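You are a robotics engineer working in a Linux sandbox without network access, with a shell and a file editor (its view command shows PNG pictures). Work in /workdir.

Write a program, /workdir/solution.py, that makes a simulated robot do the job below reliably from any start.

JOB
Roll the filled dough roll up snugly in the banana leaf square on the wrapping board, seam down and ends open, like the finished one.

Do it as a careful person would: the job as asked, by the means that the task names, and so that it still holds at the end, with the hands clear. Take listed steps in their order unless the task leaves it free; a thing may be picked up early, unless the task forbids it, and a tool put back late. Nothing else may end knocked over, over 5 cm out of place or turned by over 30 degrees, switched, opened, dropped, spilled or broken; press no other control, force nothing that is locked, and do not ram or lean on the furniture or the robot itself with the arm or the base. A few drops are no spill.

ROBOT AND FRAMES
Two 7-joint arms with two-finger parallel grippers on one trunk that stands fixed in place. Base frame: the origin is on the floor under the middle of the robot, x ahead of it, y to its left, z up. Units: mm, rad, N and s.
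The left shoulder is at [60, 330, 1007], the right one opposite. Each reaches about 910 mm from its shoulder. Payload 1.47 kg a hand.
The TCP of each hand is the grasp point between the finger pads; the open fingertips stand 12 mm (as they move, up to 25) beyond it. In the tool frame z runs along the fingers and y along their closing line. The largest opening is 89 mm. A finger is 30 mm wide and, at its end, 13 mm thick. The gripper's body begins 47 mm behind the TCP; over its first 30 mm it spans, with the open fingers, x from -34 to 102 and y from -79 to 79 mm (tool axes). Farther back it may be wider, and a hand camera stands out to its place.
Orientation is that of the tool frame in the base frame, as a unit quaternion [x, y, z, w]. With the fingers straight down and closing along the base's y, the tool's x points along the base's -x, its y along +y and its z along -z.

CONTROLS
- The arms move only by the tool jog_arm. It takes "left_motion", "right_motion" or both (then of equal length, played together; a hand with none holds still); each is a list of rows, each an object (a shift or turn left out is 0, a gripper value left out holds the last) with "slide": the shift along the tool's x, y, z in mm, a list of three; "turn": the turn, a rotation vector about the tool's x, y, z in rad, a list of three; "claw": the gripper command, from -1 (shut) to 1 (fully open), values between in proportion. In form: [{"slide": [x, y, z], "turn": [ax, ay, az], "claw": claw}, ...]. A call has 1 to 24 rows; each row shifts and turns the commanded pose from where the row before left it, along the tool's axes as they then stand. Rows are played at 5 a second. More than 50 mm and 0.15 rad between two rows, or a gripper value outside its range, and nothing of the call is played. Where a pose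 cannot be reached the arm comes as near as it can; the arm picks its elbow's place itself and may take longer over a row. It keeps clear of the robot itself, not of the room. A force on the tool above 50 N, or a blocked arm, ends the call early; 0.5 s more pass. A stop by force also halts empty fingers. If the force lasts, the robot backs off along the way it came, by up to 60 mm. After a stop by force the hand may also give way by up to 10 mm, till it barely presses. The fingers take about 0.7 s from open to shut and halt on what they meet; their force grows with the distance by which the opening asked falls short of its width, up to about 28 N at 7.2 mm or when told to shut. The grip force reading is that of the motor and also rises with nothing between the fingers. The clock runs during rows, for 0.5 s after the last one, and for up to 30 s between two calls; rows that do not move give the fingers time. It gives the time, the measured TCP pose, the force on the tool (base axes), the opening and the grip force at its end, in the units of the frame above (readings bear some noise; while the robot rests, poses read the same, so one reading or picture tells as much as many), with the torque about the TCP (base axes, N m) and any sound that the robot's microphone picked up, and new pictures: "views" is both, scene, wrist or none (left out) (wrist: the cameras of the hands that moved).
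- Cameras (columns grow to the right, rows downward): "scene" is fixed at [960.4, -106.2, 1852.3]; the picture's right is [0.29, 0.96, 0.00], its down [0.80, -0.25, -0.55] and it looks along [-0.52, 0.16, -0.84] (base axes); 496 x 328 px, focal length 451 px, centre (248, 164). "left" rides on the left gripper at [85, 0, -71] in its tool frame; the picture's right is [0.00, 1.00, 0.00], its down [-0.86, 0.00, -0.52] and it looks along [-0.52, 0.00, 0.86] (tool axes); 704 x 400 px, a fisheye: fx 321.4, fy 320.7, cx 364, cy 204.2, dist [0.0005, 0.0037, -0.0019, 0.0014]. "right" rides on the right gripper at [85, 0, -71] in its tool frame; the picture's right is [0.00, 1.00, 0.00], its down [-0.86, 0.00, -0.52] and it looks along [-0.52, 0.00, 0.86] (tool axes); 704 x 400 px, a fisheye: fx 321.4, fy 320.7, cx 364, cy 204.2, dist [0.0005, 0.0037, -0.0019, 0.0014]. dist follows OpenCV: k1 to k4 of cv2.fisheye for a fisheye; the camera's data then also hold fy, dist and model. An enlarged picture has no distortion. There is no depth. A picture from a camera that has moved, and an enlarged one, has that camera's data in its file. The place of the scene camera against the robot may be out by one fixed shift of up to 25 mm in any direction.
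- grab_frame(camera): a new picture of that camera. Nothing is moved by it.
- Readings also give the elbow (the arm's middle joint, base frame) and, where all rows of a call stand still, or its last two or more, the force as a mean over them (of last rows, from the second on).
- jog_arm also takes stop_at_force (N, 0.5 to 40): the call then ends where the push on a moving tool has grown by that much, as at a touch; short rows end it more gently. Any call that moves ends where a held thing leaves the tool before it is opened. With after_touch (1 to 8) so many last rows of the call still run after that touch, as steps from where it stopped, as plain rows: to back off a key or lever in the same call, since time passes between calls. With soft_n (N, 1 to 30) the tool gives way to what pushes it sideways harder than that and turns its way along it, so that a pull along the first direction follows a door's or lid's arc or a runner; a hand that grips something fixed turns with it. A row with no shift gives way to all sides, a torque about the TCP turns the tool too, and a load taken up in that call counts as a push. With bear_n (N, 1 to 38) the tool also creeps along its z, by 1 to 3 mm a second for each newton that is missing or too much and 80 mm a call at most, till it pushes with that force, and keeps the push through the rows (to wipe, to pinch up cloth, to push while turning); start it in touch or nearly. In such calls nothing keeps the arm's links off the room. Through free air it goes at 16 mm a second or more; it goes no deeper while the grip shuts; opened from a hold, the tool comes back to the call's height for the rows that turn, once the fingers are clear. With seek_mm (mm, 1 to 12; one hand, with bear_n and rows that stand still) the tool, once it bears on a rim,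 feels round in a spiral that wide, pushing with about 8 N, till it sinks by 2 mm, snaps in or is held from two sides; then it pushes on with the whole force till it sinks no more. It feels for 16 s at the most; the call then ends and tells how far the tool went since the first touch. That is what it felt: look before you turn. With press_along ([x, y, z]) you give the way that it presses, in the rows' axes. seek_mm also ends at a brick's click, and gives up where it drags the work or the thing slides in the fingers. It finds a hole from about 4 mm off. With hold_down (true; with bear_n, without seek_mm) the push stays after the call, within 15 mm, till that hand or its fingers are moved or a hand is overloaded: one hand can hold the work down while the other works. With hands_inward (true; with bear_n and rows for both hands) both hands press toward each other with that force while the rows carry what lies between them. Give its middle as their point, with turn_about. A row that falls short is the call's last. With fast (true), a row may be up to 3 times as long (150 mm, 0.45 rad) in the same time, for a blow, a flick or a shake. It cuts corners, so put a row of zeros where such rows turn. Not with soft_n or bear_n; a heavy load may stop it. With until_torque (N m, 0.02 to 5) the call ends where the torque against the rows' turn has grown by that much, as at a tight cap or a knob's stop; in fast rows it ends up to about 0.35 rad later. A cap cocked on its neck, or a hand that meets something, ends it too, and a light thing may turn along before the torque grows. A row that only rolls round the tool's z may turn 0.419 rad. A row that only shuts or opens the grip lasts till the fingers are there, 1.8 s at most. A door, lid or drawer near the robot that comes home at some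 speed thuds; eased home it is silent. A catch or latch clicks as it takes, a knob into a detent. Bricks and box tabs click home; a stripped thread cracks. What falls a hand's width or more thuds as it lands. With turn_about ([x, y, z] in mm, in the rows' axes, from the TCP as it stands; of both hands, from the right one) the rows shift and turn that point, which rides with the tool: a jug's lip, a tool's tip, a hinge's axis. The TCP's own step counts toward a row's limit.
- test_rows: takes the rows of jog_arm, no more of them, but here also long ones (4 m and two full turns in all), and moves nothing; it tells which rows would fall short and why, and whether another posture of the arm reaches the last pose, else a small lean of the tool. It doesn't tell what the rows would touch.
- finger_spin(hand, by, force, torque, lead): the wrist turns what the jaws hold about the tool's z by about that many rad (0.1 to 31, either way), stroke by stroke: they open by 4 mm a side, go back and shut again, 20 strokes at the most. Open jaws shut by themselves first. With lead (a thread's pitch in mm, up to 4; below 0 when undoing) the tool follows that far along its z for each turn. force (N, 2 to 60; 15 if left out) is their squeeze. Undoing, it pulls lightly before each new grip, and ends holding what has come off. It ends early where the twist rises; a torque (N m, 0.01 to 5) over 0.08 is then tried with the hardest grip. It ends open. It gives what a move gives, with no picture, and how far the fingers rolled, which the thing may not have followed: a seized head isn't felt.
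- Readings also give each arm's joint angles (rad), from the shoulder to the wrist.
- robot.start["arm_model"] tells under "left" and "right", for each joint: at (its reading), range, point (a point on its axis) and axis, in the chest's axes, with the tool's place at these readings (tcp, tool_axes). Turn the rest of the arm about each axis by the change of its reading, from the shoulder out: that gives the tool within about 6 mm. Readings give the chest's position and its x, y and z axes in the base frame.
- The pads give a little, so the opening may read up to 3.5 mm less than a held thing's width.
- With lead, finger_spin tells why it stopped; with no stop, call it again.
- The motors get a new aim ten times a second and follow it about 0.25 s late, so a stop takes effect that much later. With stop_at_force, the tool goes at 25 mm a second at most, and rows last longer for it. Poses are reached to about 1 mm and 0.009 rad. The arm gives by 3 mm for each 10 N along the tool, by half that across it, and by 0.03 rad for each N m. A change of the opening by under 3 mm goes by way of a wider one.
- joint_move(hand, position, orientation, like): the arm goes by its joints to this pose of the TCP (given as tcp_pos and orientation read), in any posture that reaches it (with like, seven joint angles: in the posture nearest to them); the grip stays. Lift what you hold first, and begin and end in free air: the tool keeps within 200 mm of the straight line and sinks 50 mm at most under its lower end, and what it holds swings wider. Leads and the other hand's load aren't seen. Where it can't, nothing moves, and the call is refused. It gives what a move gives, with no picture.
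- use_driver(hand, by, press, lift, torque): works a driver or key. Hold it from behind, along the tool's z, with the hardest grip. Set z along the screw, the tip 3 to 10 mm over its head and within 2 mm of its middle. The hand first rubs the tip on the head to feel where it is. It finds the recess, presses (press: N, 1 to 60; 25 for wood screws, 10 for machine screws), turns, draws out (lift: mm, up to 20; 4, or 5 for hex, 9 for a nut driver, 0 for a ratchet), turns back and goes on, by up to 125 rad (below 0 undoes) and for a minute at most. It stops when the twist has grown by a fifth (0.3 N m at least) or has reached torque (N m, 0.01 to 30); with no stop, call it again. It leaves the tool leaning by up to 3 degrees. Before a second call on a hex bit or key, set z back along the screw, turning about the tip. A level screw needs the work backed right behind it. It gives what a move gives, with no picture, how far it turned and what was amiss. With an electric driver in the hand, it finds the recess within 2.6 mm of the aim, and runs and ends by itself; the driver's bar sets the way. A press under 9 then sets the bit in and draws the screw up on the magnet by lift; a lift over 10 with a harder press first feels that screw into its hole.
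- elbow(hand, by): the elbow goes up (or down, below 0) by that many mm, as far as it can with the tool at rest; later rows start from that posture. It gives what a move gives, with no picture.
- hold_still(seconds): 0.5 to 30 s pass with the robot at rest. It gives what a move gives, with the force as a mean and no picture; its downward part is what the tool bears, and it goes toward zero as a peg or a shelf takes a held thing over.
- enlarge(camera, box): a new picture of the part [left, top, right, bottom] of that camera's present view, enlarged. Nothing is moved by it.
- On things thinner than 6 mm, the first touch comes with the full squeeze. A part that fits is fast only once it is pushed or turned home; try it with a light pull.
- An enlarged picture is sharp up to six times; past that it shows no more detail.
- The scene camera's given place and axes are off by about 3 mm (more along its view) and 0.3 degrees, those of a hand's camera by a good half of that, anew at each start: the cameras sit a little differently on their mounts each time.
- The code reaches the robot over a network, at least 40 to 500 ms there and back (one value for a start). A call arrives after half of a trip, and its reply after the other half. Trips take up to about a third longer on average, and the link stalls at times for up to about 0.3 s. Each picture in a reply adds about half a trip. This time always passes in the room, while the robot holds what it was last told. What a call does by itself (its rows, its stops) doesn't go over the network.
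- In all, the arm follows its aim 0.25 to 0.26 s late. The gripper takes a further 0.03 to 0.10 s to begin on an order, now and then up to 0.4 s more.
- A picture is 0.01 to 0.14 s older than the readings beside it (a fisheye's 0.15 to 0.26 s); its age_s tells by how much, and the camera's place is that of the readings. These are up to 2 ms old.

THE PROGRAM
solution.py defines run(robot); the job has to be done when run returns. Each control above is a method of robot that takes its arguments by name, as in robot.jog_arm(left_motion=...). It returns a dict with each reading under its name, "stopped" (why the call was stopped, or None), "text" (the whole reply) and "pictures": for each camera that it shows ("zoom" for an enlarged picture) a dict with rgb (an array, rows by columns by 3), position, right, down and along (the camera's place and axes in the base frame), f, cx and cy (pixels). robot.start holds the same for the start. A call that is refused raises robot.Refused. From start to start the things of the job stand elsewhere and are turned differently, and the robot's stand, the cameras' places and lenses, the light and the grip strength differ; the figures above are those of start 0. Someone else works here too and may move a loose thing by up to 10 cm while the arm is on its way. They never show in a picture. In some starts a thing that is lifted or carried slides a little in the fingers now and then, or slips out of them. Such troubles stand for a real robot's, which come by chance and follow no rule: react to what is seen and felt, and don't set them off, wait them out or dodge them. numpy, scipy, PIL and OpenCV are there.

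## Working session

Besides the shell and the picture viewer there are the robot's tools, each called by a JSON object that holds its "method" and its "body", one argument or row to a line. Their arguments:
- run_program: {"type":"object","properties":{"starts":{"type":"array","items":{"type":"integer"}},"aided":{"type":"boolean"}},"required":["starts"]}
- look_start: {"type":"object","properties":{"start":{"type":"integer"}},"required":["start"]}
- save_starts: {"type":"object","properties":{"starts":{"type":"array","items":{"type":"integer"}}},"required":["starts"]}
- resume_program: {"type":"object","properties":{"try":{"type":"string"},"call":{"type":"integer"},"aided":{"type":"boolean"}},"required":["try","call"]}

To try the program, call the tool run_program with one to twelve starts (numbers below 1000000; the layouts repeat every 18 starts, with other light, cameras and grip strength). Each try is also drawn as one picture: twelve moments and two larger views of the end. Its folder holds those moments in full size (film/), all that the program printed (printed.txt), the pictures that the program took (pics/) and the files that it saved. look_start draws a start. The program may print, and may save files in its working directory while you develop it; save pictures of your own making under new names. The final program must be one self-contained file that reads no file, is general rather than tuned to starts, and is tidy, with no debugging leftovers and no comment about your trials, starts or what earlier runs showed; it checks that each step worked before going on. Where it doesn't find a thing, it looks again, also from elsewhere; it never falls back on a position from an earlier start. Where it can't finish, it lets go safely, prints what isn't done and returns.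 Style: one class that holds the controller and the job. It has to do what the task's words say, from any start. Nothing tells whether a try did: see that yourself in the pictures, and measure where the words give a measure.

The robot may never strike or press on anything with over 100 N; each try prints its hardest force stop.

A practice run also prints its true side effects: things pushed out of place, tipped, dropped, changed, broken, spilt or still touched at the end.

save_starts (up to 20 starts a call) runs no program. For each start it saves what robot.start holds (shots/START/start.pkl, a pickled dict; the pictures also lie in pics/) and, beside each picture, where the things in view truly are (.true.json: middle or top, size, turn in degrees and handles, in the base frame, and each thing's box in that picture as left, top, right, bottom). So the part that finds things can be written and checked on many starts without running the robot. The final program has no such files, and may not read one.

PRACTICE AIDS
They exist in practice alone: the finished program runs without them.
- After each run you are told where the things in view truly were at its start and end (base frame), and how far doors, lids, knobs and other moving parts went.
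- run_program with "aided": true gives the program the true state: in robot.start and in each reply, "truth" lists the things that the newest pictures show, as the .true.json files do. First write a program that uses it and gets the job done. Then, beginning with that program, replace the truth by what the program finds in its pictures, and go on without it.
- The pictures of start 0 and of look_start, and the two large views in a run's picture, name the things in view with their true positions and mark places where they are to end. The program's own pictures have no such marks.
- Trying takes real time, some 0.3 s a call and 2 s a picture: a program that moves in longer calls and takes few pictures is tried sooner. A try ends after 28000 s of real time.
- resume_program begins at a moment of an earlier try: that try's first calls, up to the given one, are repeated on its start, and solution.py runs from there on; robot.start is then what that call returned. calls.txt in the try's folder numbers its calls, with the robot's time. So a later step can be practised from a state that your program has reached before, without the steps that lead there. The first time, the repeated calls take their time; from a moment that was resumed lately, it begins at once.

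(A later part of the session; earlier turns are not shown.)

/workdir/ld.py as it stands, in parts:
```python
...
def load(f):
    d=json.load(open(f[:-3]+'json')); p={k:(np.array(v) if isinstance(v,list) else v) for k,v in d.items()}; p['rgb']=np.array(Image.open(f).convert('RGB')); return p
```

{"method": "run_program", "body": {
  "starts": [1,10,3,9,17,6,7,13,48,49,2,8],
  "aided": true
}}

```text
start 1: the program ran to its end; ended at 373 s after 183 calls; force stops 0; side effects: none; picture: runs/073_start1/film.png
truly, at the start (base frame, mm): banana leaf square middle [646.0, 17.0, 818.0]; filled dough roll middle [462.0, 147.0, 813.0], turned 34.0 degrees; blue saucer middle [463.0, 186.0, 808.0], turned 139.0 degrees; wrapping board middle [648.0, 19.0, 809.0], turned -41.0 degrees; starch tub lid middle [728.0, 233.0, 897.0], turned 135.0 degrees; steel mixing bowl middle [651.0, 438.0, 845.0], turned 135.0 degrees; starch tub middle [728.0, 233.0, 850.0], turned 135.0 degrees; finished leaf roll middle [817.0, -166.0, 815.0], turned -53.0 degrees; white saucer middle [817.0, -166.0, 808.0], turned 135.0 degrees
truly, at the end (base frame, mm): banana leaf square middle [621.0, -12.0, 829.0]; filled dough roll middle [623.0, -14.0, 829.0], turned -42.0 degrees; blue saucer middle [463.0, 186.0, 808.0], turned 139.0 degrees; wrapping board middle [648.0, 19.0, 809.0], turned -41.0 degrees; starch tub lid middle [728.0, 233.0, 897.0], turned 135.0 degrees; starch tub middle [728.0, 233.0, 850.0], turned 135.0 degrees; finished leaf roll middle [817.0, -166.0, 815.0], turned -53.0 degrees; white saucer middle [817.0, -166.0, 808.0], turned 135.0 degrees; steel mixing bowl middle [651.0, 438.0, 845.0], turned 135.0 degrees; bean tub lid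 middle [824.0, 350.0, 897.0], turned 135.0 degrees; bean tub middle [824.0, 350.0, 850.0], turned 135.0 degrees
variant {'ESC': 1}
   refused 0 hover the right arm found no way
cal [-0.4 -2.1  0. ]
long 90.1 dv 4
overh t147 c 70.8 (-23 -53 -2) (82 -60 12) (-15 62 0) (88 55 6) top 33 D [71.3 -2.   9. ] y0 t1
A flap has sprung back; folding both again.
long 89.2 dv 4
stand  t202 (-22 -53 -5) (85 -60 23) (-15 61 -3) (88 54 5) top 49 D [71.3 -2.   9. ] y0 t0
long 89.0 dv 4
overh t227 c 70.7 (-22 -53 -5) (82 -60 12) (-15 61 -3) (88 55 6) top 33 D [71.3 -2.   9. ] y0 t1
let (42 -58 14) (96 -59 14) (46 57 15) (98 56 13) top 21 D [71.3 -2.   9. ] y1 t0
   w 26.3 14.0
grip   t281 (56 -58 12) (110 -46 1) (46 56 5) (103 65 2) top 27 D [72.  -2.7  9. ] y0 t15
   lifted True 25.9 13.9
hang (-61 -58 9) (-14 -47 -8) (-71 55 1) (-22 65 -3) top 24 D [-47.8  -2.8   7. ] y0 t15
   touch [-3. -4. 11.]
roll t326 32..68 (34 -60 9) (68 -62 6) (30 55 8) (69 64 9) top 27 D [54.2 -3.7 11. ] y0 t17
roll t370 32..69 (34 -60 9) (68 -62 6) (30 55 7) (70 63 8) top 26 D [54.2 -3.7 11. ] y-1 t15
The roll lies closed on the board, seam down.

start 10: the program ran to its end; ended at 324 s after 181 calls; force stops 0; side effects: none; picture: runs/073_start10/film.png
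truly, at the start (base frame, mm): banana leaf square middle [435.0, -150.0, 818.0]; filled dough roll middle [384.0, 150.0, 813.0], turned 57.0 degrees; wrapping board middle [438.0, -150.0, 809.0], turned -106.0 degrees; blue saucer middle [406.0, 137.0, 808.0], turned 89.0 degrees; finished leaf roll middle [410.0, -395.0, 815.0], turned -98.0 degrees; starch tub lid middle [630.0, -50.0, 897.0], turned 90.0 degrees; white saucer middle [410.0, -395.0, 808.0], turned 90.0 degrees; starch tub middle [630.0, -50.0, 850.0], turned 90.0 degrees
truly, at the end (base frame, mm): banana leaf square middle [398.0, -137.0, 831.0]; filled dough roll middle [398.0, -135.0, 827.0], turned -106.0 degrees; blue saucer middle [406.0, 137.0, 808.0], turned 89.0 degrees; starch tub lid middle [630.0, -50.0, 897.0], turned 90.0 degrees; starch tub middle [630.0, -50.0, 850.0], turned 90.0 degrees; wrapping board middle [438.0, -150.0, 809.0], turned -106.0 degrees; steel mixing bowl middle [720.0, 150.0, 845.0], turned 90.0 degrees; finished leaf roll middle [410.0, -395.0, 815.0], turned -98.0 degrees; white saucer middle [410.0, -395.0, 808.0], turned 90.0 degrees; bean tub lid middle [780.0, -35.0, 897.0], turned 90.0 degrees; bean tub middle [780.0, -35.0, 850.0], turned 90.0 degrees; soup spoon middle [885.0, 110.0, 809.0], turned 94.0 degrees
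variant {'ESC': 1}
cal [-0.2  0.7  0. ]
long 87.2 dv -3
overh t125 c 70.0 (-18 -61 -1) (82 -60 13) (-18 55 -1) (81 55 9) top 33 D [67.9 -1.4  9. ] y2 t8
A flap has sprung back; folding both again.
long 84.0 dv -3
stand  t174 (-26 -53 -9) (86 -62 50) (-18 62 -5) (86 52 54) top 54 D [62.2  0.1  9. ] y-3 t7
long 83.2 dv 4
overh t195 c 60.7 (-26 -53 -9) (74 -60 10) (-19 62 -5) (81 55 9) top 29 D [62.2  0.1  9. ] y-3 t7
let (35 -58 13) (88 -58 24) (38 58 8) (90 57 19) top 24 D [62.2  0.1  9. ] y-2 t7
   w 26.1 17.0
grip   t241 (48 -58 7) (90 -56 0) (41 56 9) (95 58 0) top 30 D [62.2  0.1  9. ] y-1 t5
   lifted True 26.1 16.3
hang (-61 -58 6) (-25 -56 -8) (-66 57 7) (-22 59 -10) top 29 D [-47.5   1.    8. ] y-1 t6
   touch [14. -4.  9.]
roll t281 33..67 (35 -59 11) (66 -60 13) (29 55 9) (69 58 10) top 29 D [53.7  0.7  9. ] y0 t6
roll t321 33..68 (34 -58 10) (67 -60 13) (29 55 9) (69 58 11) top 27 D [53.7  0.7  9. ] y0 t5
The roll lies closed on the board, seam down.

start 3: the program ran to its end; ended at 309 s after 185 calls; force stops 0; side effects: leaf square is still touched; picture: runs/073_start3/film.png
truly, at the start (base frame, mm): banana leaf square middle [662.0, -61.0, 818.0]; filled dough roll middle [514.0, 119.0, 813.0], turned 112.0 degrees; blue saucer middle [489.0, 130.0, 808.0], turned 115.0 degrees; wrapping board middle [664.0, -59.0, 809.0], turned -44.0 degrees; starch tub lid middle [728.0, 163.0, 897.0], turned 135.0 degrees
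truly, at the end (base frame, mm): banana leaf square middle [646.0, -83.0, 830.0]; filled dough roll middle [649.0, -80.0, 827.0], turned -45.0 degrees; wrapping board middle [664.0, -59.0, 809.0], turned -44.0 degrees; blue saucer middle [489.0, 130.0, 808.0], turned 115.0 degrees; starch tub lid middle [728.0, 163.0, 897.0], turned 135.0 degrees; starch tub middle [728.0, 163.0, 850.0], turned 135.0 degrees; finished leaf roll middle [817.0, -237.0, 815.0], turned -53.0 degrees; white saucer middle [817.0, -237.0, 808.0], turned 135.0 degrees; bean tub lid middle [824.0, 279.0, 897.0], turned 135.0 degrees; steel mixing bowl middle [651.0, 368.0, 845.0], turned 135.0 degrees; bean tub middle [824.0, 279.0, 850.0], turned 135.0 degrees
variant {'ESC': 1}
cal [ 0.3 -1.   0. ]
long 91.2 dv -4
overh t134 c 70.6 (-20 -61 -1) (83 -60 8) (-21 53 -2) (87 55 9) top 31 D [70.6 -2.8  9. ] y1 t6
A flap has sprung back; folding both again.
long 90.0 dv -4
stand  t185 (-20 -59 -5) (87 -60 18) (-19 55 -4) (91 55 6) top 49 D [71.3 -2.1  9. ] y0 t5
long 89.9 dv -2
overh t208 c 70.7 (-20 -60 -5) (88 -60 9) (-19 55 -5) (92 54 4) top 27 D [70.6 -2.8  9. ] y0 t5
let (40 -60 10) (94 -60 16) (41 54 12) (91 56 16) top 20 D [71.3 -2.1  9. ] y0 t4
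A flap has sprung back; folding both again.
long 88.7 dv -2
stand  t258 (-20 -58 -5) (89 -60 7) (-18 56 -6) (92 54 4) top 38 D [71.3 -2.1  9. ] y0 t5
long 86.6 dv -1
overh t280 c 67.8 (-20 -58 -6) (87 -60 8) (-17 57 -7) (92 54 4) top 27 D [70.6 -2.8  9. ] y-1 t5
let (38 -59 10) (91 -60 17) (40 55 11) (92 54 5) top 20 D [70.6 -2.8  9. ] y-1 t4
A flap has sprung back; folding both again.
fail   t308 (38 -59 10) (91 -60 17) (40 55 11) (92 54 5) top 20 D [70.6 -2.8  9. ] y-1 t4
SETBACK twice

start 9: the program ran to its end; ended at 312 s after 180 calls; force stops 0; side effects: none; picture: runs/073_start9/film.png
truly, at the start (base frame, mm): banana leaf square middle [615.0, -148.0, 818.0]; filled dough roll middle [461.0, 132.0, 813.0], turned 16.0 degrees; blue saucer middle [468.0, 86.0, 808.0], turned 129.0 degrees; starch tub lid middle [693.0, 57.0, 897.0], turned 135.0 degrees; steel mixing bowl middle [615.0, 262.0, 845.0], turned 135.0 degrees; wrapping board middle [617.0, -146.0, 809.0], turned -47.0 degrees; starch tub middle [693.0, 57.0, 850.0], turned 135.0 degrees; bean tub lid middle [788.0, 173.0, 897.0], turned 135.0 degrees; bean tub middle [788.0, 173.0, 850.0], turned 135.0 degrees; soup spoon middle [760.0, 350.0, 809.0], turned 139.0 degrees
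truly, at the end (base frame, mm): banana leaf square middle [577.0, -183.0, 827.0]; filled dough roll middle [582.0, -179.0, 827.0], turned -46.0 degrees; wrapping board middle [617.0, -146.0, 809.0], turned -47.0 degrees; blue saucer middle [468.0, 86.0, 808.0], turned 129.0 degrees; starch tub lid middle [693.0, 57.0, 897.0], turned 135.0 degrees; starch tub middle [693.0, 57.0, 850.0], turned 135.0 degrees; finished leaf roll middle [781.0, -343.0, 815.0], turned -53.0 degrees; white saucer middle [781.0, -343.0, 808.0], turned 135.0 degrees; steel mixing bowl middle [615.0, 262.0, 845.0], turned 135.0 degrees; bean tub lid middle [788.0, 173.0, 897.0], turned 135.0 degrees; bean tub middle [788.0, 173.0, 850.0], turned 135.0 degrees
variant {'ESC': 1}
cal [-0.6  0.3 -0. ]
nudged
long 92.2 dv -3
overh t148 c 69.6 (-21 -60 -3) (82 -58 7) (-24 55 -3) (85 57 8) top 32 D [69.4 -2.3  9. ] y1 t8
A flap has sprung back; folding both again.
long 91.1 dv -3
stand  t199 (-20 -60 -5) (88 -58 15) (-22 55 -6) (88 57 11) top 45 D [70.1 -1.6  9. ] y1 t8
long 92.3 dv -4
overh t220 c 70.8 (-20 -61 -5) (102 -58 9) (-23 54 -6) (96 57 11) top 20 D [70.1 -1.6  9. ] y2 t8
let (38 -59 8) (103 -57 7) (34 55 8) (96 57 10) top 20 D [70.1 -1.6  9. ] y2 t7
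   w 25.7 16.7
grip   t270 (44 -58 5) (99 -57 0) (41 57 0) (98 57 1) top 21 D [72.2 -0.8 10. ] y1 t25
   lifted True 25.7 16.9
hang (-72 -60 -3) (-21 -60 -6) (-76 54 -9) (-24 55 -7) top 19 D [-48.7  -2.9   7. ] y0 t25
roll t311 12..76 (7 -58 3) (78 -57 13) (14 57 9) (77 57 12) top 21 D [48.2 -1.7  9. ] y1 t1
fail   t311 (7 -58 3) (78 -57 13) (14 57 9) (77 57 12) top 21 D [48.2 -1.7  9. ] y1 t1
SETBACK the roll has come open

start 17: the program ran to its end; ended at 318 s after 179 calls; force stops 0; side effects: none; picture: runs/073_start17/film.png
truly, at the start (base frame, mm): banana leaf square middle [532.0, -34.0, 818.0]; filled dough roll middle [369.0, 200.0, 813.0], turned -43.0 degrees; wrapping board middle [534.0, -32.0, 809.0], turned -45.0 degrees; blue saucer middle [369.0, 200.0, 808.0], turned 137.0 degrees; finished leaf roll middle [710.0, -202.0, 815.0], turned -53.0 degrees; white saucer middle [711.0, -202.0, 808.0], turned 135.0 degrees; starch tub lid middle [622.0, 198.0, 897.0], turned 135.0 degrees; starch tub middle [622.0, 198.0, 850.0], turned 135.0 degrees; steel mixing bowl middle [544.0, 403.0, 845.0], turned 135.0 degrees
truly, at the end (base frame, mm): banana leaf square middle [503.0, -64.0, 831.0]; filled dough roll middle [505.0, -66.0, 827.0], turned 134.0 degrees; blue saucer middle [369.0, 200.0, 808.0], turned 137.0 degrees; wrapping board middle [534.0, -32.0, 809.0], turned -45.0 degrees; starch tub lid middle [622.0, 198.0, 897.0], turned 135.0 degrees; starch tub middle [622.0, 198.0, 850.0], turned 135.0 degrees; finished leaf roll middle [710.0, -202.0, 815.0], turned -53.0 degrees; white saucer middle [711.0, -202.0, 808.0], turned 135.0 degrees; steel mixing bowl middle [544.0, 403.0, 845.0], turned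 135.0 degrees; bean tub lid middle [718.0, 315.0, 897.0], turned 135.0 degrees; bean tub middle [718.0, 315.0, 850.0], turned 135.0 degrees
variant {'ESC': 1}
cal [ 0.1 -0.1 -0. ]
long 89.9 dv 2
overh t122 c 70.3 (-21 -55 -2) (83 -60 12) (-17 60 -1) (86 56 6) top 33 D [70.2 -2.3  9. ] y0 t4
A flap has sprung back; folding both again.
long 88.8 dv 2
stand  t169 (-20 -55 -6) (87 -60 29) (-16 59 -4) (87 56 18) top 49 D [70.2 -2.3  9. ] y0 t5
long 88.5 dv 2
overh t190 c 70.3 (-20 -55 -6) (83 -59 11) (-16 59 -4) (84 56 7) top 33 D [70.2 -2.3  9. ] y0 t4
let (41 -58 14) (95 -57 12) (42 58 12) (95 58 15) top 20 D [70.2 -2.3  9. ] y0 t4
   w 27.0 17.8
grip   t237 (60 -58 7) (99 -53 0) (52 58 13) (105 61 0) top 31 D [72.4 -3.   9. ] y-1 t4
   lifted True 27.0 17.9
hang (-60 -59 13) (-31 -62 7) (-66 56 12) (-21 60 -9) top 31 D [-46.4  -5.    9. ] y-1 t3
roll t275 32..68 (36 -58 12) (66 -62 8) (29 57 16) (70 61 9) top 29 D [51.9 -3.8  9. ] y-2 t7
roll t316 32..67 (36 -58 12) (66 -62 7) (29 57 16) (69 62 9) top 28 D [51.9 -3.8  9. ] y-1 t8
The roll lies closed on the board, seam down.

start 6: the program ran to its end; ended at 267 s after 133 calls; force stops 0; side effects: none; picture: runs/073_start6/film.png
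truly, at the start (base frame, mm): banana leaf square middle [628.0, -74.0, 818.0]; filled dough roll middle [356.0, 176.0, 808.0], turned -162.0 degrees; blue saucer middle [435.0, 74.0, 808.0], turned 135.0 degrees; wrapping board middle [630.0, -72.0, 809.0], turned -47.0 degrees; starch tub lid middle [693.0, 127.0, 897.0], turned 135.0 degrees; steel mixing bowl middle [615.0, 332.0, 845.0], turned 135.0 degrees; starch tub middle [693.0, 127.0, 850.0], turned 135.0 degrees; finished leaf roll middle [781.0, -272.0, 815.0], turned -53.0 degrees; white saucer middle [781.0, -272.0, 808.0], turned 135.0 degrees
truly, at the end (base frame, mm): banana leaf square middle [599.0, -103.0, 830.0]; filled dough roll middle [598.0, -104.0, 827.0], turned 132.0 degrees; blue saucer middle [435.0, 74.0, 808.0], turned 135.0 degrees; wrapping board middle [630.0, -72.0, 809.0], turned -47.0 degrees; starch tub lid middle [693.0, 127.0, 897.0], turned 135.0 degrees; starch tub middle [693.0, 127.0, 850.0], turned 135.0 degrees; finished leaf roll middle [781.0, -272.0, 815.0], turned -53.0 degrees; white saucer middle [781.0, -272.0, 808.0], turned 135.0 degrees; steel mixing bowl middle [615.0, 332.0, 845.0], turned 135.0 degrees; bean tub lid middle [788.0, 244.0, 897.0], turned 135.0 degrees; bean tub middle [788.0, 244.0, 850.0], turned 135.0 degrees
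variant {}
cal [-1.   0.2 -0. ]
long 90.3 dv 1
overh t135 c 69.1 (-22 -56 -3) (82 -59 10) (-20 59 -2) (84 56 6) top 32 D [69.1  0.5  9. ] y1 t1
let (50 -58 9) (112 -56 7) (48 57 14) (107 59 8) top 20 D [69.8 -0.2  9. ] y1 t2
   w 26.0 16.6
grip   t183 (56 -57 12) (103 -54 0) (49 57 11) (105 61 0) top 26 D [69.1  0.5  9. ] y-1 t1
   lifted True 26.0 15.7
hang (-60 -57 10) (-16 -53 -14) (-65 57 9) (-22 61 -16) top 24 D [-47.    0.7   7. ] y-1 t1
roll t223 33..65 (37 -59 12) (68 -60 13) (30 55 10) (66 61 7) top 26 D [51.4 -0.8  9. ] y-1 t11
roll t264 34..66 (37 -59 12) (68 -60 12) (30 55 10) (66 61 7) top 25 D [51.4 -0.8  9. ] y-1 t12
The roll lies closed on the board, seam down.

start 7: the program ran to its end; ended at 285 s after 160 calls; force stops 0; side effects: none; picture: runs/073_start7/film.png
truly, at the start (base frame, mm): banana leaf square middle [615.0, -92.0, 818.0]; filled dough roll middle [498.0, 108.0, 813.0], turned 114.0 degrees; blue saucer middle [455.0, 86.0, 808.0], turned 137.0 degrees; starch tub lid middle [693.0, 127.0, 897.0], turned 135.0 degrees; steel mixing bowl middle [615.0, 332.0, 845.0], turned 135.0 degrees; wrapping board middle [617.0, -90.0, 809.0], turned -42.0 degrees; starch tub middle [693.0, 127.0, 850.0], turned 135.0 degrees; bean tub lid middle [788.0, 244.0, 897.0], turned 135.0 degrees; bean tub middle [788.0, 244.0, 850.0], turned 135.0 degrees
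truly, at the end (base frame, mm): banana leaf square middle [588.0, -121.0, 831.0]; filled dough roll middle [588.0, -122.0, 827.0], turned -41.0 degrees; blue saucer middle [455.0, 86.0, 808.0], turned 137.0 degrees; wrapping board middle [617.0, -90.0, 809.0], turned -42.0 degrees; starch tub lid middle [693.0, 127.0, 897.0], turned 135.0 degrees; starch tub middle [693.0, 127.0, 850.0], turned 135.0 degrees; finished leaf roll middle [781.0, -272.0, 815.0], turned -53.0 degrees; white saucer middle [781.0, -272.0, 808.0], turned 135.0 degrees; steel mixing bowl middle [615.0, 332.0, 845.0], turned 135.0 degrees; bean tub lid middle [788.0, 244.0, 897.0], turned 135.0 degrees; bean tub middle [788.0, 244.0, 850.0], turned 135.0 degrees
variant {}
cal [-0.5 -0.3  0. ]
nudged
long 89.8 dv 5
overh t156 c 70.2 (-25 -53 -2) (81 -61 10) (-15 62 0) (88 54 6) top 32 D [69.6 -2.   9. ] y0 t2
let (45 -58 14) (104 -58 11) (49 57 9) (104 57 11) top 21 D [71. -2.  9.] y1 t1
   w 26.7 15.3
grip   t202 (59 -59 3) (101 -53 0) (50 56 7) (106 60 0) top 30 D [71. -2. 10.] y1 t2
   lifted True 26.4 14.2
hang (-55 -61 21) (-23 -51 -10) (-65 59 5) (-20 62 -9) top 28 D [-46.4   0.2   8. ] y1 t2
   touch [10. -3.  9.]
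roll t242 35..70 (34 -58 9) (65 -61 14) (31 56 11) (73 60 10) top 27 D [51.9 -1.7  9. ] y1 t7
roll t282 34..70 (34 -58 9) (65 -61 14) (31 56 10) (73 60 10) top 26 D [51.9 -1.7  9. ] y1 t7
The roll lies closed on the board, seam down.

start 13: the program ran to its end; ended at 539 s after 263 calls; force stops 0; side effects: none; picture: runs/073_start13/film.png
truly, at the start (base frame, mm): banana leaf square middle [607.0, -158.0, 818.0]; filled dough roll middle [445.0, 24.0, 813.0], turned 174.0 degrees; blue saucer middle [440.0, 69.0, 808.0], turned 112.0 degrees; starch tub lid middle [693.0, 57.0, 897.0], turned 135.0 degrees; steel mixing bowl middle [615.0, 262.0, 845.0], turned 135.0 degrees; starch tub middle [693.0, 57.0, 850.0], turned 135.0 degrees; wrapping board middle [609.0, -156.0, 809.0], turned -51.0 degrees
truly, at the end (base frame, mm): banana leaf square middle [579.0, -186.0, 828.0]; filled dough roll middle [577.0, -184.0, 827.0], turned 128.0 degrees; blue saucer middle [440.0, 69.0, 808.0], turned 112.0 degrees; wrapping board middle [610.0, -155.0, 809.0], turned -51.0 degrees; starch tub lid middle [693.0, 57.0, 897.0], turned 135.0 degrees; starch tub middle [693.0, 57.0, 850.0], turned 135.0 degrees; finished leaf roll middle [781.0, -343.0, 815.0], turned -53.0 degrees; white saucer middle [781.0, -343.0, 808.0], turned 135.0 degrees; steel mixing bowl middle [615.0, 262.0, 845.0], turned 135.0 degrees; bean tub lid middle [788.0, 173.0, 897.0], turned 135.0 degrees; bean tub middle [788.0, 173.0, 850.0], turned 135.0 degrees
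variant {}
cal [-0.7 -0.1  0. ]
nudged
   STOP t60 stopped in row 5 (right hand): the held thing left the tool; the comma move carry
   hold? False 21.9 0.0 stopped in row 5 (right hand): the held thing left the tool; t 60.3
   hold? False 21.9 0.0 stopped in row 5 (right hand): the held thing left the tool; t 60.3
The dough is not in the hand; looking for it again.
   STOP t104 stopped in row 9 (right hand): the held thing left the tool; the comma move carry
   hold? False 22.4 0.0 stopped in row 9 (right hand): the held thing left the tool; t 104.3
   hold? False 22.4 0.0 stopped in row 9 (right hand): the held thing left the tool; t 104.3
The dough is not in the hand; looking for it again.
   STOP t127 stopped in row 4 (right hand): the held thing left the tool; the comma move carry
   hold? False 22.1 0.1 stopped in row 4 (right hand): the held thing left the tool; t 127.3
   hold? False 22.1 0.1 stopped in row 4 (right hand): the held thing left the tool; t 127.3
The dough is not in the hand; looking for it again.
long 85.1 dv -11
overh t241 c 68.6 (-11 -69 0) (87 -60 5) (-22 46 -1) (82 55 6) top 26 D [67.1 -2.   9. ] y-1 t2
let (48 -64 7) (96 -64 15) (41 51 4) (96 52 15) top 20 D [68.5 -1.8  9. ] y-1 t4
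   w 26.4 10.6
grip   t293 (54 -62 14) (98 -62 8) (45 52 3) (96 52 0) top 25 D [69.2 -1.   9. ] y-1 t13
   lifted True 26.4 9.9
hang (-62 -62 11) (-20 -62 -1) (-71 51 0) (-25 52 -7) top 22 D [-48.1  -1.3   7. ] y0 t14
   touch [-1. -5. 12.]
   touch [ 4. -4. 11.]
roll t339 31..85 (36 -63 13) (88 -63 14) (30 50 11) (80 49 2) top 23 D [52.9 -2.   9. ] y-1 t8
The free end has sprung out; turning it under again.
   w 26.8 9.9
grip   t375 (33 -62 14) (81 -64 5) (29 51 9) (91 44 0) top 22 D [52.1 -1.4  9. ] y-1 t6
   lifted True 26.3 10.0
hang (-67 -62 14) (-18 -64 5) (-71 50 7) (-20 45 -14) top 22 D [-48.8  -2.1   8. ] y-1 t6
roll t416 31..74 (34 -63 13) (83 -64 4) (30 50 11) (68 54 7) top 21 D [52.9 -2.   9. ] y-1 t6
The free end has sprung out; turning it under again.
   w 26.7 10.0
grip   t452 (32 -61 14) (82 -62 11) (29 52 3) (68 55 12) top 24 D [52.1 -1.4 10. ] y-1 t3
   lifted True 26.7 9.8
hang (-66 -61 12) (-18 -63 7) (-69 52 1) (-32 55 10) top 23 D [-47.4  -1.9   9. ] y0 t3
roll t493 32..73 (32 -63 13) (82 -64 6) (31 50 11) (69 53 7) top 22 D [53.7 -2.7  9. ] y-1 t3
roll t536 32..73 (32 -63 13) (82 -64 6) (31 50 11) (69 53 7) top 22 D [53.7 -2.7  9. ] y-1 t3
The roll lies closed on the board, seam down.

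start 48: the program ran to its end; ended at 303 s after 135 calls; force stops 0; side effects: none; picture: runs/073_start48/film.png
truly, at the start (base frame, mm): banana leaf square middle [590.0, -64.0, 818.0]; filled dough roll middle [419.0, 151.0, 813.0], turned -136.0 degrees; blue saucer middle [388.0, 143.0, 808.0], turned 127.0 degrees; wrapping board middle [592.0, -61.0, 809.0], turned -43.0 degrees; starch tub lid middle [658.0, 163.0, 897.0], turned 135.0 degrees; finished leaf roll middle [746.0, -237.0, 815.0], turned -53.0 degrees; white saucer middle [746.0, -237.0, 808.0], turned 135.0 degrees; starch tub middle [658.0, 163.0, 850.0], turned 135.0 degrees; steel mixing bowl middle [580.0, 368.0, 845.0], turned 135.0 degrees
truly, at the end (base frame, mm): banana leaf square middle [563.0, -92.0, 831.0]; filled dough roll middle [562.0, -94.0, 827.0], turned 136.0 degrees; blue saucer middle [388.0, 143.0, 808.0], turned 127.0 degrees; wrapping board middle [593.0, -61.0, 809.0], turned -43.0 degrees; starch tub lid middle [658.0, 163.0, 897.0], turned 135.0 degrees; starch tub middle [658.0, 163.0, 850.0], turned 135.0 degrees; finished leaf roll middle [746.0, -237.0, 815.0], turned -53.0 degrees; white saucer middle [746.0, -237.0, 808.0], turned 135.0 degrees; steel mixing bowl middle [580.0, 368.0, 845.0], turned 135.0 degrees; bean tub lid middle [753.0, 279.0, 897.0], turned 135.0 degrees; bean tub middle [753.0, 279.0, 850.0], turned 135.0 degrees
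variant {}
cal [-0.4 -0.3 -0. ]
long 86.0 dv 1
overh t152 c 66.4 (-21 -57 -2) (81 -59 8) (-18 58 -1) (83 56 9) top 30 D [66.3 -0.8  9. ] y-1 t5
let (41 -59 12) (94 -58 13) (40 57 10) (94 56 14) top 20 D [67.  -1.6  9. ] y0 t5
   w 26.7 11.8
grip   t209 (54 -58 12) (96 -56 0) (48 56 8) (101 58 2) top 29 D [68.4 -1.6  9. ] y0 t6
   lifted True 26.3 12.1
hang (-62 -57 11) (-26 -56 -8) (-66 57 7) (-20 58 -6) top 27 D [-49.8  -1.4   8. ] y0 t6
   touch [ 7. -3.  9.]
roll t255 34..67 (35 -59 9) (65 -60 15) (30 56 8) (70 58 4) top 29 D [52.8 -2.5  9. ] y-1 t3
roll t299 34..66 (35 -58 8) (66 -60 14) (31 55 9) (69 58 5) top 28 D [52.1 -1.8  9. ] y-1 t4
The roll lies closed on the board, seam down.

start 49: the program ran to its end; ended at 396 s after 181 calls; force stops 0; side effects: none; picture: runs/073_start49/film.png
truly, at the start (base frame, mm): banana leaf square middle [607.0, -158.0, 818.0]; filled dough roll middle [445.0, 24.0, 813.0], turned 174.0 degrees; wrapping board middle [609.0, -156.0, 809.0], turned -51.0 degrees; blue saucer middle [440.0, 69.0, 808.0], turned 112.0 degrees; starch tub lid middle [693.0, 57.0, 897.0], turned 135.0 degrees; steel mixing bowl middle [615.0, 262.0, 845.0], turned 135.0 degrees; starch tub middle [693.0, 57.0, 850.0], turned 135.0 degrees
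truly, at the end (base frame, mm): banana leaf square middle [577.0, -182.0, 830.0]; filled dough roll middle [577.0, -184.0, 827.0], turned 131.0 degrees; blue saucer middle [440.0, 69.0, 808.0], turned 112.0 degrees; wrapping board middle [610.0, -156.0, 809.0], turned -51.0 degrees; starch tub lid middle [693.0, 57.0, 897.0], turned 135.0 degrees; starch tub middle [693.0, 57.0, 850.0], turned 135.0 degrees; finished leaf roll middle [781.0, -343.0, 815.0], turned -53.0 degrees; white saucer middle [781.0, -343.0, 808.0], turned 135.0 degrees; steel mixing bowl middle [615.0, 262.0, 845.0], turned 135.0 degrees; bean tub lid middle [788.0, 173.0, 897.0], turned 135.0 degrees; bean tub middle [788.0, 173.0, 850.0], turned 135.0 degrees
variant {}
cal [-0.7 -0.9  0. ]
nudged
   hold? False 21.9 0.0 None t 63.8
The dough is not in the hand; looking for it again.
   hold? False 21.7 0.2 None t 104.9
The dough is not in the hand; looking for it again.
   STOP t121 out of reach move look_from
   REACH right [16.  8. -1.]
   STOP t122 out of reach move look_from
   REACH right [15.  8. -1.]
long 91.5 dv 5
overh t253 c 70.1 (-25 -53 -3) (84 -60 9) (-18 62 -2) (85 55 7) top 30 D [70.1 -0.9  9. ] y1 t5
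let (43 -56 13) (101 -58 9) (46 58 8) (104 57 10) top 22 D [70.1 -0.9  9. ] y1 t5
   w 26.8 15.1
grip   t307 (57 -57 8) (100 -56 0) (53 58 9) (110 58 0) top 29 D [71.5 -0.7 10. ] y2 t7
   lifted True 26.8 15.2
hang (-63 -57 7) (-27 -56 -14) (-63 59 15) (-23 59 -18) top 28 D [-47.9  -0.3   9. ] y2 t8
roll t350 39..70 (38 -58 8) (67 -60 9) (37 57 15) (72 59 10) top 26 D [53.9 -1.8  9. ] y2 t5
roll t393 39..70 (38 -58 8) (67 -60 9) (37 57 15) (72 59 10) top 26 D [53.9 -1.8  9. ] y2 t5
The roll lies closed on the board, seam down.

start 2: the program ran to its end; ended at 300 s after 133 calls; force stops 0; side effects: none; picture: runs/073_start2/film.png
truly, at the start (base frame, mm): banana leaf square middle [638.0, -140.0, 818.0]; filled dough roll middle [450.0, 54.0, 813.0], turned -1.0 degrees; blue saucer middle [448.0, 83.0, 808.0], turned 145.0 degrees; wrapping board middle [640.0, -138.0, 809.0], turned -45.0 degrees; starch tub lid middle [728.0, 92.0, 897.0], turned 135.0 degrees; steel mixing bowl middle [651.0, 297.0, 845.0], turned 135.0 degrees
truly, at the end (base frame, mm): banana leaf square middle [610.0, -167.0, 830.0]; filled dough roll middle [609.0, -168.0, 827.0], turned -44.0 degrees; blue saucer middle [448.0, 83.0, 808.0], turned 145.0 degrees; wrapping board middle [640.0, -138.0, 809.0], turned -45.0 degrees; starch tub lid middle [728.0, 92.0, 897.0], turned 135.0 degrees; starch tub middle [728.0, 92.0, 850.0], turned 135.0 degrees; finished leaf roll middle [817.0, -308.0, 815.0], turned -53.0 degrees; white saucer middle [817.0, -308.0, 808.0], turned 135.0 degrees; steel mixing bowl middle [651.0, 297.0, 845.0], turned 135.0 degrees; bean tub lid middle [824.0, 209.0, 897.0], turned 135.0 degrees; bean tub middle [824.0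, 209.0, 850.0], turned 135.0 degrees
variant {}
cal [-2.2 -0.2  0. ]
long 91.5 dv 4
overh t152 c 71.2 (-23 -54 -2) (83 -59 12) (-18 61 -1) (88 56 4) top 32 D [71.3  0.5  9. ] y1 t6
let (46 -58 12) (106 -60 11) (50 57 14) (110 55 9) top 19 D [71.3  0.5  9. ] y1 t4
   w 26.3 12.6
grip   t208 (58 -57 8) (105 -55 0) (52 58 8) (113 58 0) top 31 D [71.3  0.5  9. ] y1 t2
   lifted True 26.3 13.5
hang (-60 -58 6) (-22 -56 -13) (-64 58 15) (-16 58 -14) top 29 D [-47.5  -1.1   8. ] y1 t1
roll t253 35..69 (38 -57 8) (67 -59 10) (33 58 13) (72 61 6) top 29 D [52.9  0.4  9. ] y1 t0
roll t296 35..69 (38 -57 8) (68 -60 10) (33 58 13) (72 61 5) top 28 D [52.9  0.4  9. ] y1 t0
The roll lies closed on the board, seam down.

start 8: the program ran to its end; ended at 462 s after 217 calls; force stops 0; side effects: none; picture: runs/073_start8/film.png
truly, at the start (base frame, mm): banana leaf square middle [445.0, -141.0, 818.0]; filled dough roll middle [481.0, 163.0, 813.0], turned -176.0 degrees; wrapping board middle [448.0, -142.0, 809.0], turned -94.0 degrees; blue saucer middle [494.0, 120.0, 808.0], turned 111.0 degrees; finished leaf roll middle [410.0, -395.0, 815.0], turned -98.0 degrees; white saucer middle [410.0, -395.0, 808.0], turned 90.0 degrees; starch tub lid middle [630.0, -50.0, 897.0], turned 90.0 degrees; starch tub middle [630.0, -50.0, 850.0], turned 90.0 degrees
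truly, at the end (base frame, mm): banana leaf square middle [404.0, -147.0, 832.0]; filled dough roll middle [403.0, -145.0, 827.0], turned 86.0 degrees; wrapping board middle [448.0, -142.0, 809.0], turned -94.0 degrees; blue saucer middle [494.0, 120.0, 808.0], turned 111.0 degrees; starch tub lid middle [630.0, -50.0, 897.0], turned 90.0 degrees; starch tub middle [630.0, -50.0, 850.0], turned 90.0 degrees; finished leaf roll middle [410.0, -395.0, 815.0], turned -98.0 degrees; white saucer middle [410.0, -395.0, 808.0], turned 90.0 degrees; steel mixing bowl middle [720.0, 150.0, 845.0], turned 90.0 degrees; bean tub lid middle [780.0, -35.0, 897.0], turned 90.0 degrees; bean tub middle [780.0, -35.0, 850.0], turned 90.0 degrees
variant {}
cal [-0.9  0.7  0. ]
nudged
long 85.1 dv -6
overh t185 c 66.7 (-16 -64 -1) (83 -60 5) (-21 51 -1) (82 55 6) top 29 D [67.  -2.3  9. ] y-1 t1
   refused 0 roll_long_flap the right arm found no way
let (44 -62 11) (96 -67 11) (46 53 12) (105 48 10) top 19 D [67.  -2.3  9. ] y-1 t1
   w 26.4 16.3
grip   t245 (55 -63 12) (101 -61 8) (45 49 6) (94 53 0) top 26 D [67.  -2.3  9. ] y-1 t9
   lifted True 26.4 16.8
hang (-59 -65 10) (-14 -62 -3) (-70 49 5) (-25 52 -7) top 23 D [-48.2  -3.8   7. ] y-1 t10
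roll t290 27..75 (35 -64 15) (79 -62 10) (25 49 10) (64 55 12) top 24 D [50.9 -2.3  9. ] y0 t3
The free end has sprung out; turning it under again.
   w 26.1 16.0
grip   t330 (42 -64 12) (78 -62 5) (26 46 11) (72 53 1) top 24 D [51.  -3.3  9. ] y1 t2
   lifted True 26.1 15.9
hang (-58 -65 4) (-22 -61 -1) (-74 46 16) (-32 52 -2) top 23 D [-48.2  -3.8   8. ] y0 t4
roll t375 26..82 (41 -65 12) (85 -60 14) (23 46 14) (73 54 12) top 26 D [52.  -3.2  9. ] y1 t3
The free end has sprung out; turning it under again.
   w 26.5 17.3
grip   t414 (37 -66 6) (74 -65 5) (24 45 11) (69 49 13) top 29 D [51.1 -5.3 10. ] y1 t4
   lifted True 26.5 16.5
hang (-62 -64 5) (-29 -63 3) (-76 48 9) (-33 51 12) top 28 D [-50.2  -2.9   9. ] y1 t7
roll t459 25..75 (39 -65 12) (80 -61 8) (23 45 13) (70 53 12) top 27 D [52.1 -4.2  9. ] y0 t0
The free end has sprung out; turning it under again.
fail   t459 (39 -65 12) (80 -61 8) (23 45 13) (70 53 12) top 27 D [52.1 -4.2  9. ] y0 t0
SETBACK the free end does not stay under the roll
```

```bash
cd /workdir; cat > lf.py <<'E'
import glob,pickle,numpy as np,collections
def st(f):
    d=pickle.load(open(f,'rb')); T=d['truth']; t=T.get('banana leaf square'); g=T.get('filled dough roll')
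    if not(t and g): return None
    y=d['yaw']; R=np.array([[np.cos(y),np.sin(y),0],[-np.sin(y),np.cos(y),0],[0,0,1]]); P=sorted([R@(np.array(c)-d['origin']) for c in t['corners']],key=lambda p:p[0])
    D=R@(np.array(g['centre'])-d['origin']); return D[0]-(P[0][0]+P[1][0])/2, D[0], abs(P[0][0]-P[1][0])
out=[]
for r in sorted(glob.glob('runs/06[0-4]_*')+glob.glob('runs/07[1-9]_*')+glob.glob('runs/05[6-9]_*')):
    g=sorted(glob.glob(r+'/k*.pkl')); i=[k for k,f in enumerate(g) if 'dough_on_leaf' in f]
    if not i or 'survey' not in g[i[0]-1]: continue
    a,b=st(g[i[0]-1]),st(g[i[0]])
    if a and b: out.append((float(round(a[0],1)),float(round(b[0],1)),float(round(a[1],1)),r[5:]))
out.sort()
B=collections.defaultdict(list)
for o in out: B[int(o[0])].append(round(o[1]))
for k in sorted(B): print(k,sorted(B[k]))
print([o for o in out if o[3][:3]>='073'])
E
python3 lf.py; python3 - <<'E'
import glob,pickle,numpy as np
from PIL import Image,ImageDraw
fs=[]
for r in ('13','8'):
    g=sorted(glob.glob('/workdir/runs/073_start%s/k*.pkl'%r)); fs+=[f for f in g if any(t in f for t in ('grip','hang','see_roll'))][:4]
g=sorted(glob.glob('/workdir/runs/073_start9/k*.pkl')); i=[k for k,f in enumerate(g) if 'stand' in f][0]; fs+=g[i:i+4]
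per=4; W=1880//per; H=W*3//4; N=Image.new('RGB',(W*per,H*-(-len(fs)//per)))
for i,f in enumerate(fs):
    d=pickle.load(open(f,'rb')); im=d['pic']['rgb']; im=im[40:400,150:630]
    m=Image.fromarray(np.clip(255*(im/255*1.2)**.8,0,255).astype('u1')).resize((W,H),Image.LANCZOS); ImageDraw.Draw(m).text((3,3),f[14:],fill=(255,0,255)); N.paste(m,(i%per*W,i//per*H))
N.save('/workdir/m.png')
E
```

```text
53 [91, 92, 92, 92, 93, 96, 96, 96, 96, 96, 96, 97, 97]
54 [90, 90, 90, 91, 91, 91, 91, 92, 92, 92, 92, 92, 92, 92, 92, 92, 92, 92, 93, 93, 93, 95, 96, 96, 96, 96, 97, 97, 97, 98, 98, 98]
55 [90, 91, 91, 92, 92, 92, 92, 93, 93, 93, 96, 96]
56 [90, 91, 91, 91, 92, 93, 93, 93, 93, 93, 96, 97]
57 [90, 90, 90, 90, 90, 90, 90, 91, 91, 91, 91, 92, 92, 92, 92, 92, 92, 92, 92, 93, 93, 96, 97]
58 [90, 90, 90, 90, 91, 91, 92, 92, 92, 92, 92, 93]
59 [85, 86, 90, 91, 91, 91, 92]
60 [85, 90]
61 [88]
[(57.2, 91.0, 35.2, '073_start6'), (57.2, 92.0, 37.9, '073_start9'), (57.5, 90.0, 37.4, '073_start7'), (58.3, 91.6, 40.3, '073_start2'), (58.7, 91.6, 38.3, '073_start49'), (59.1, 92.0, 40.6, '073_start3'), (59.2, 85.9, 40.6, '073_start48'), (59.4, 85.0, 42.2, '073_start13'), (59.6, 90.7, 39.9, '073_start1'), (60.1, 89.8, 38.2, '073_start17'), (60.5, 85.4, 40.5, '073_start8'), (61.2, 87.9, 40.4, '073_start10')]
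```

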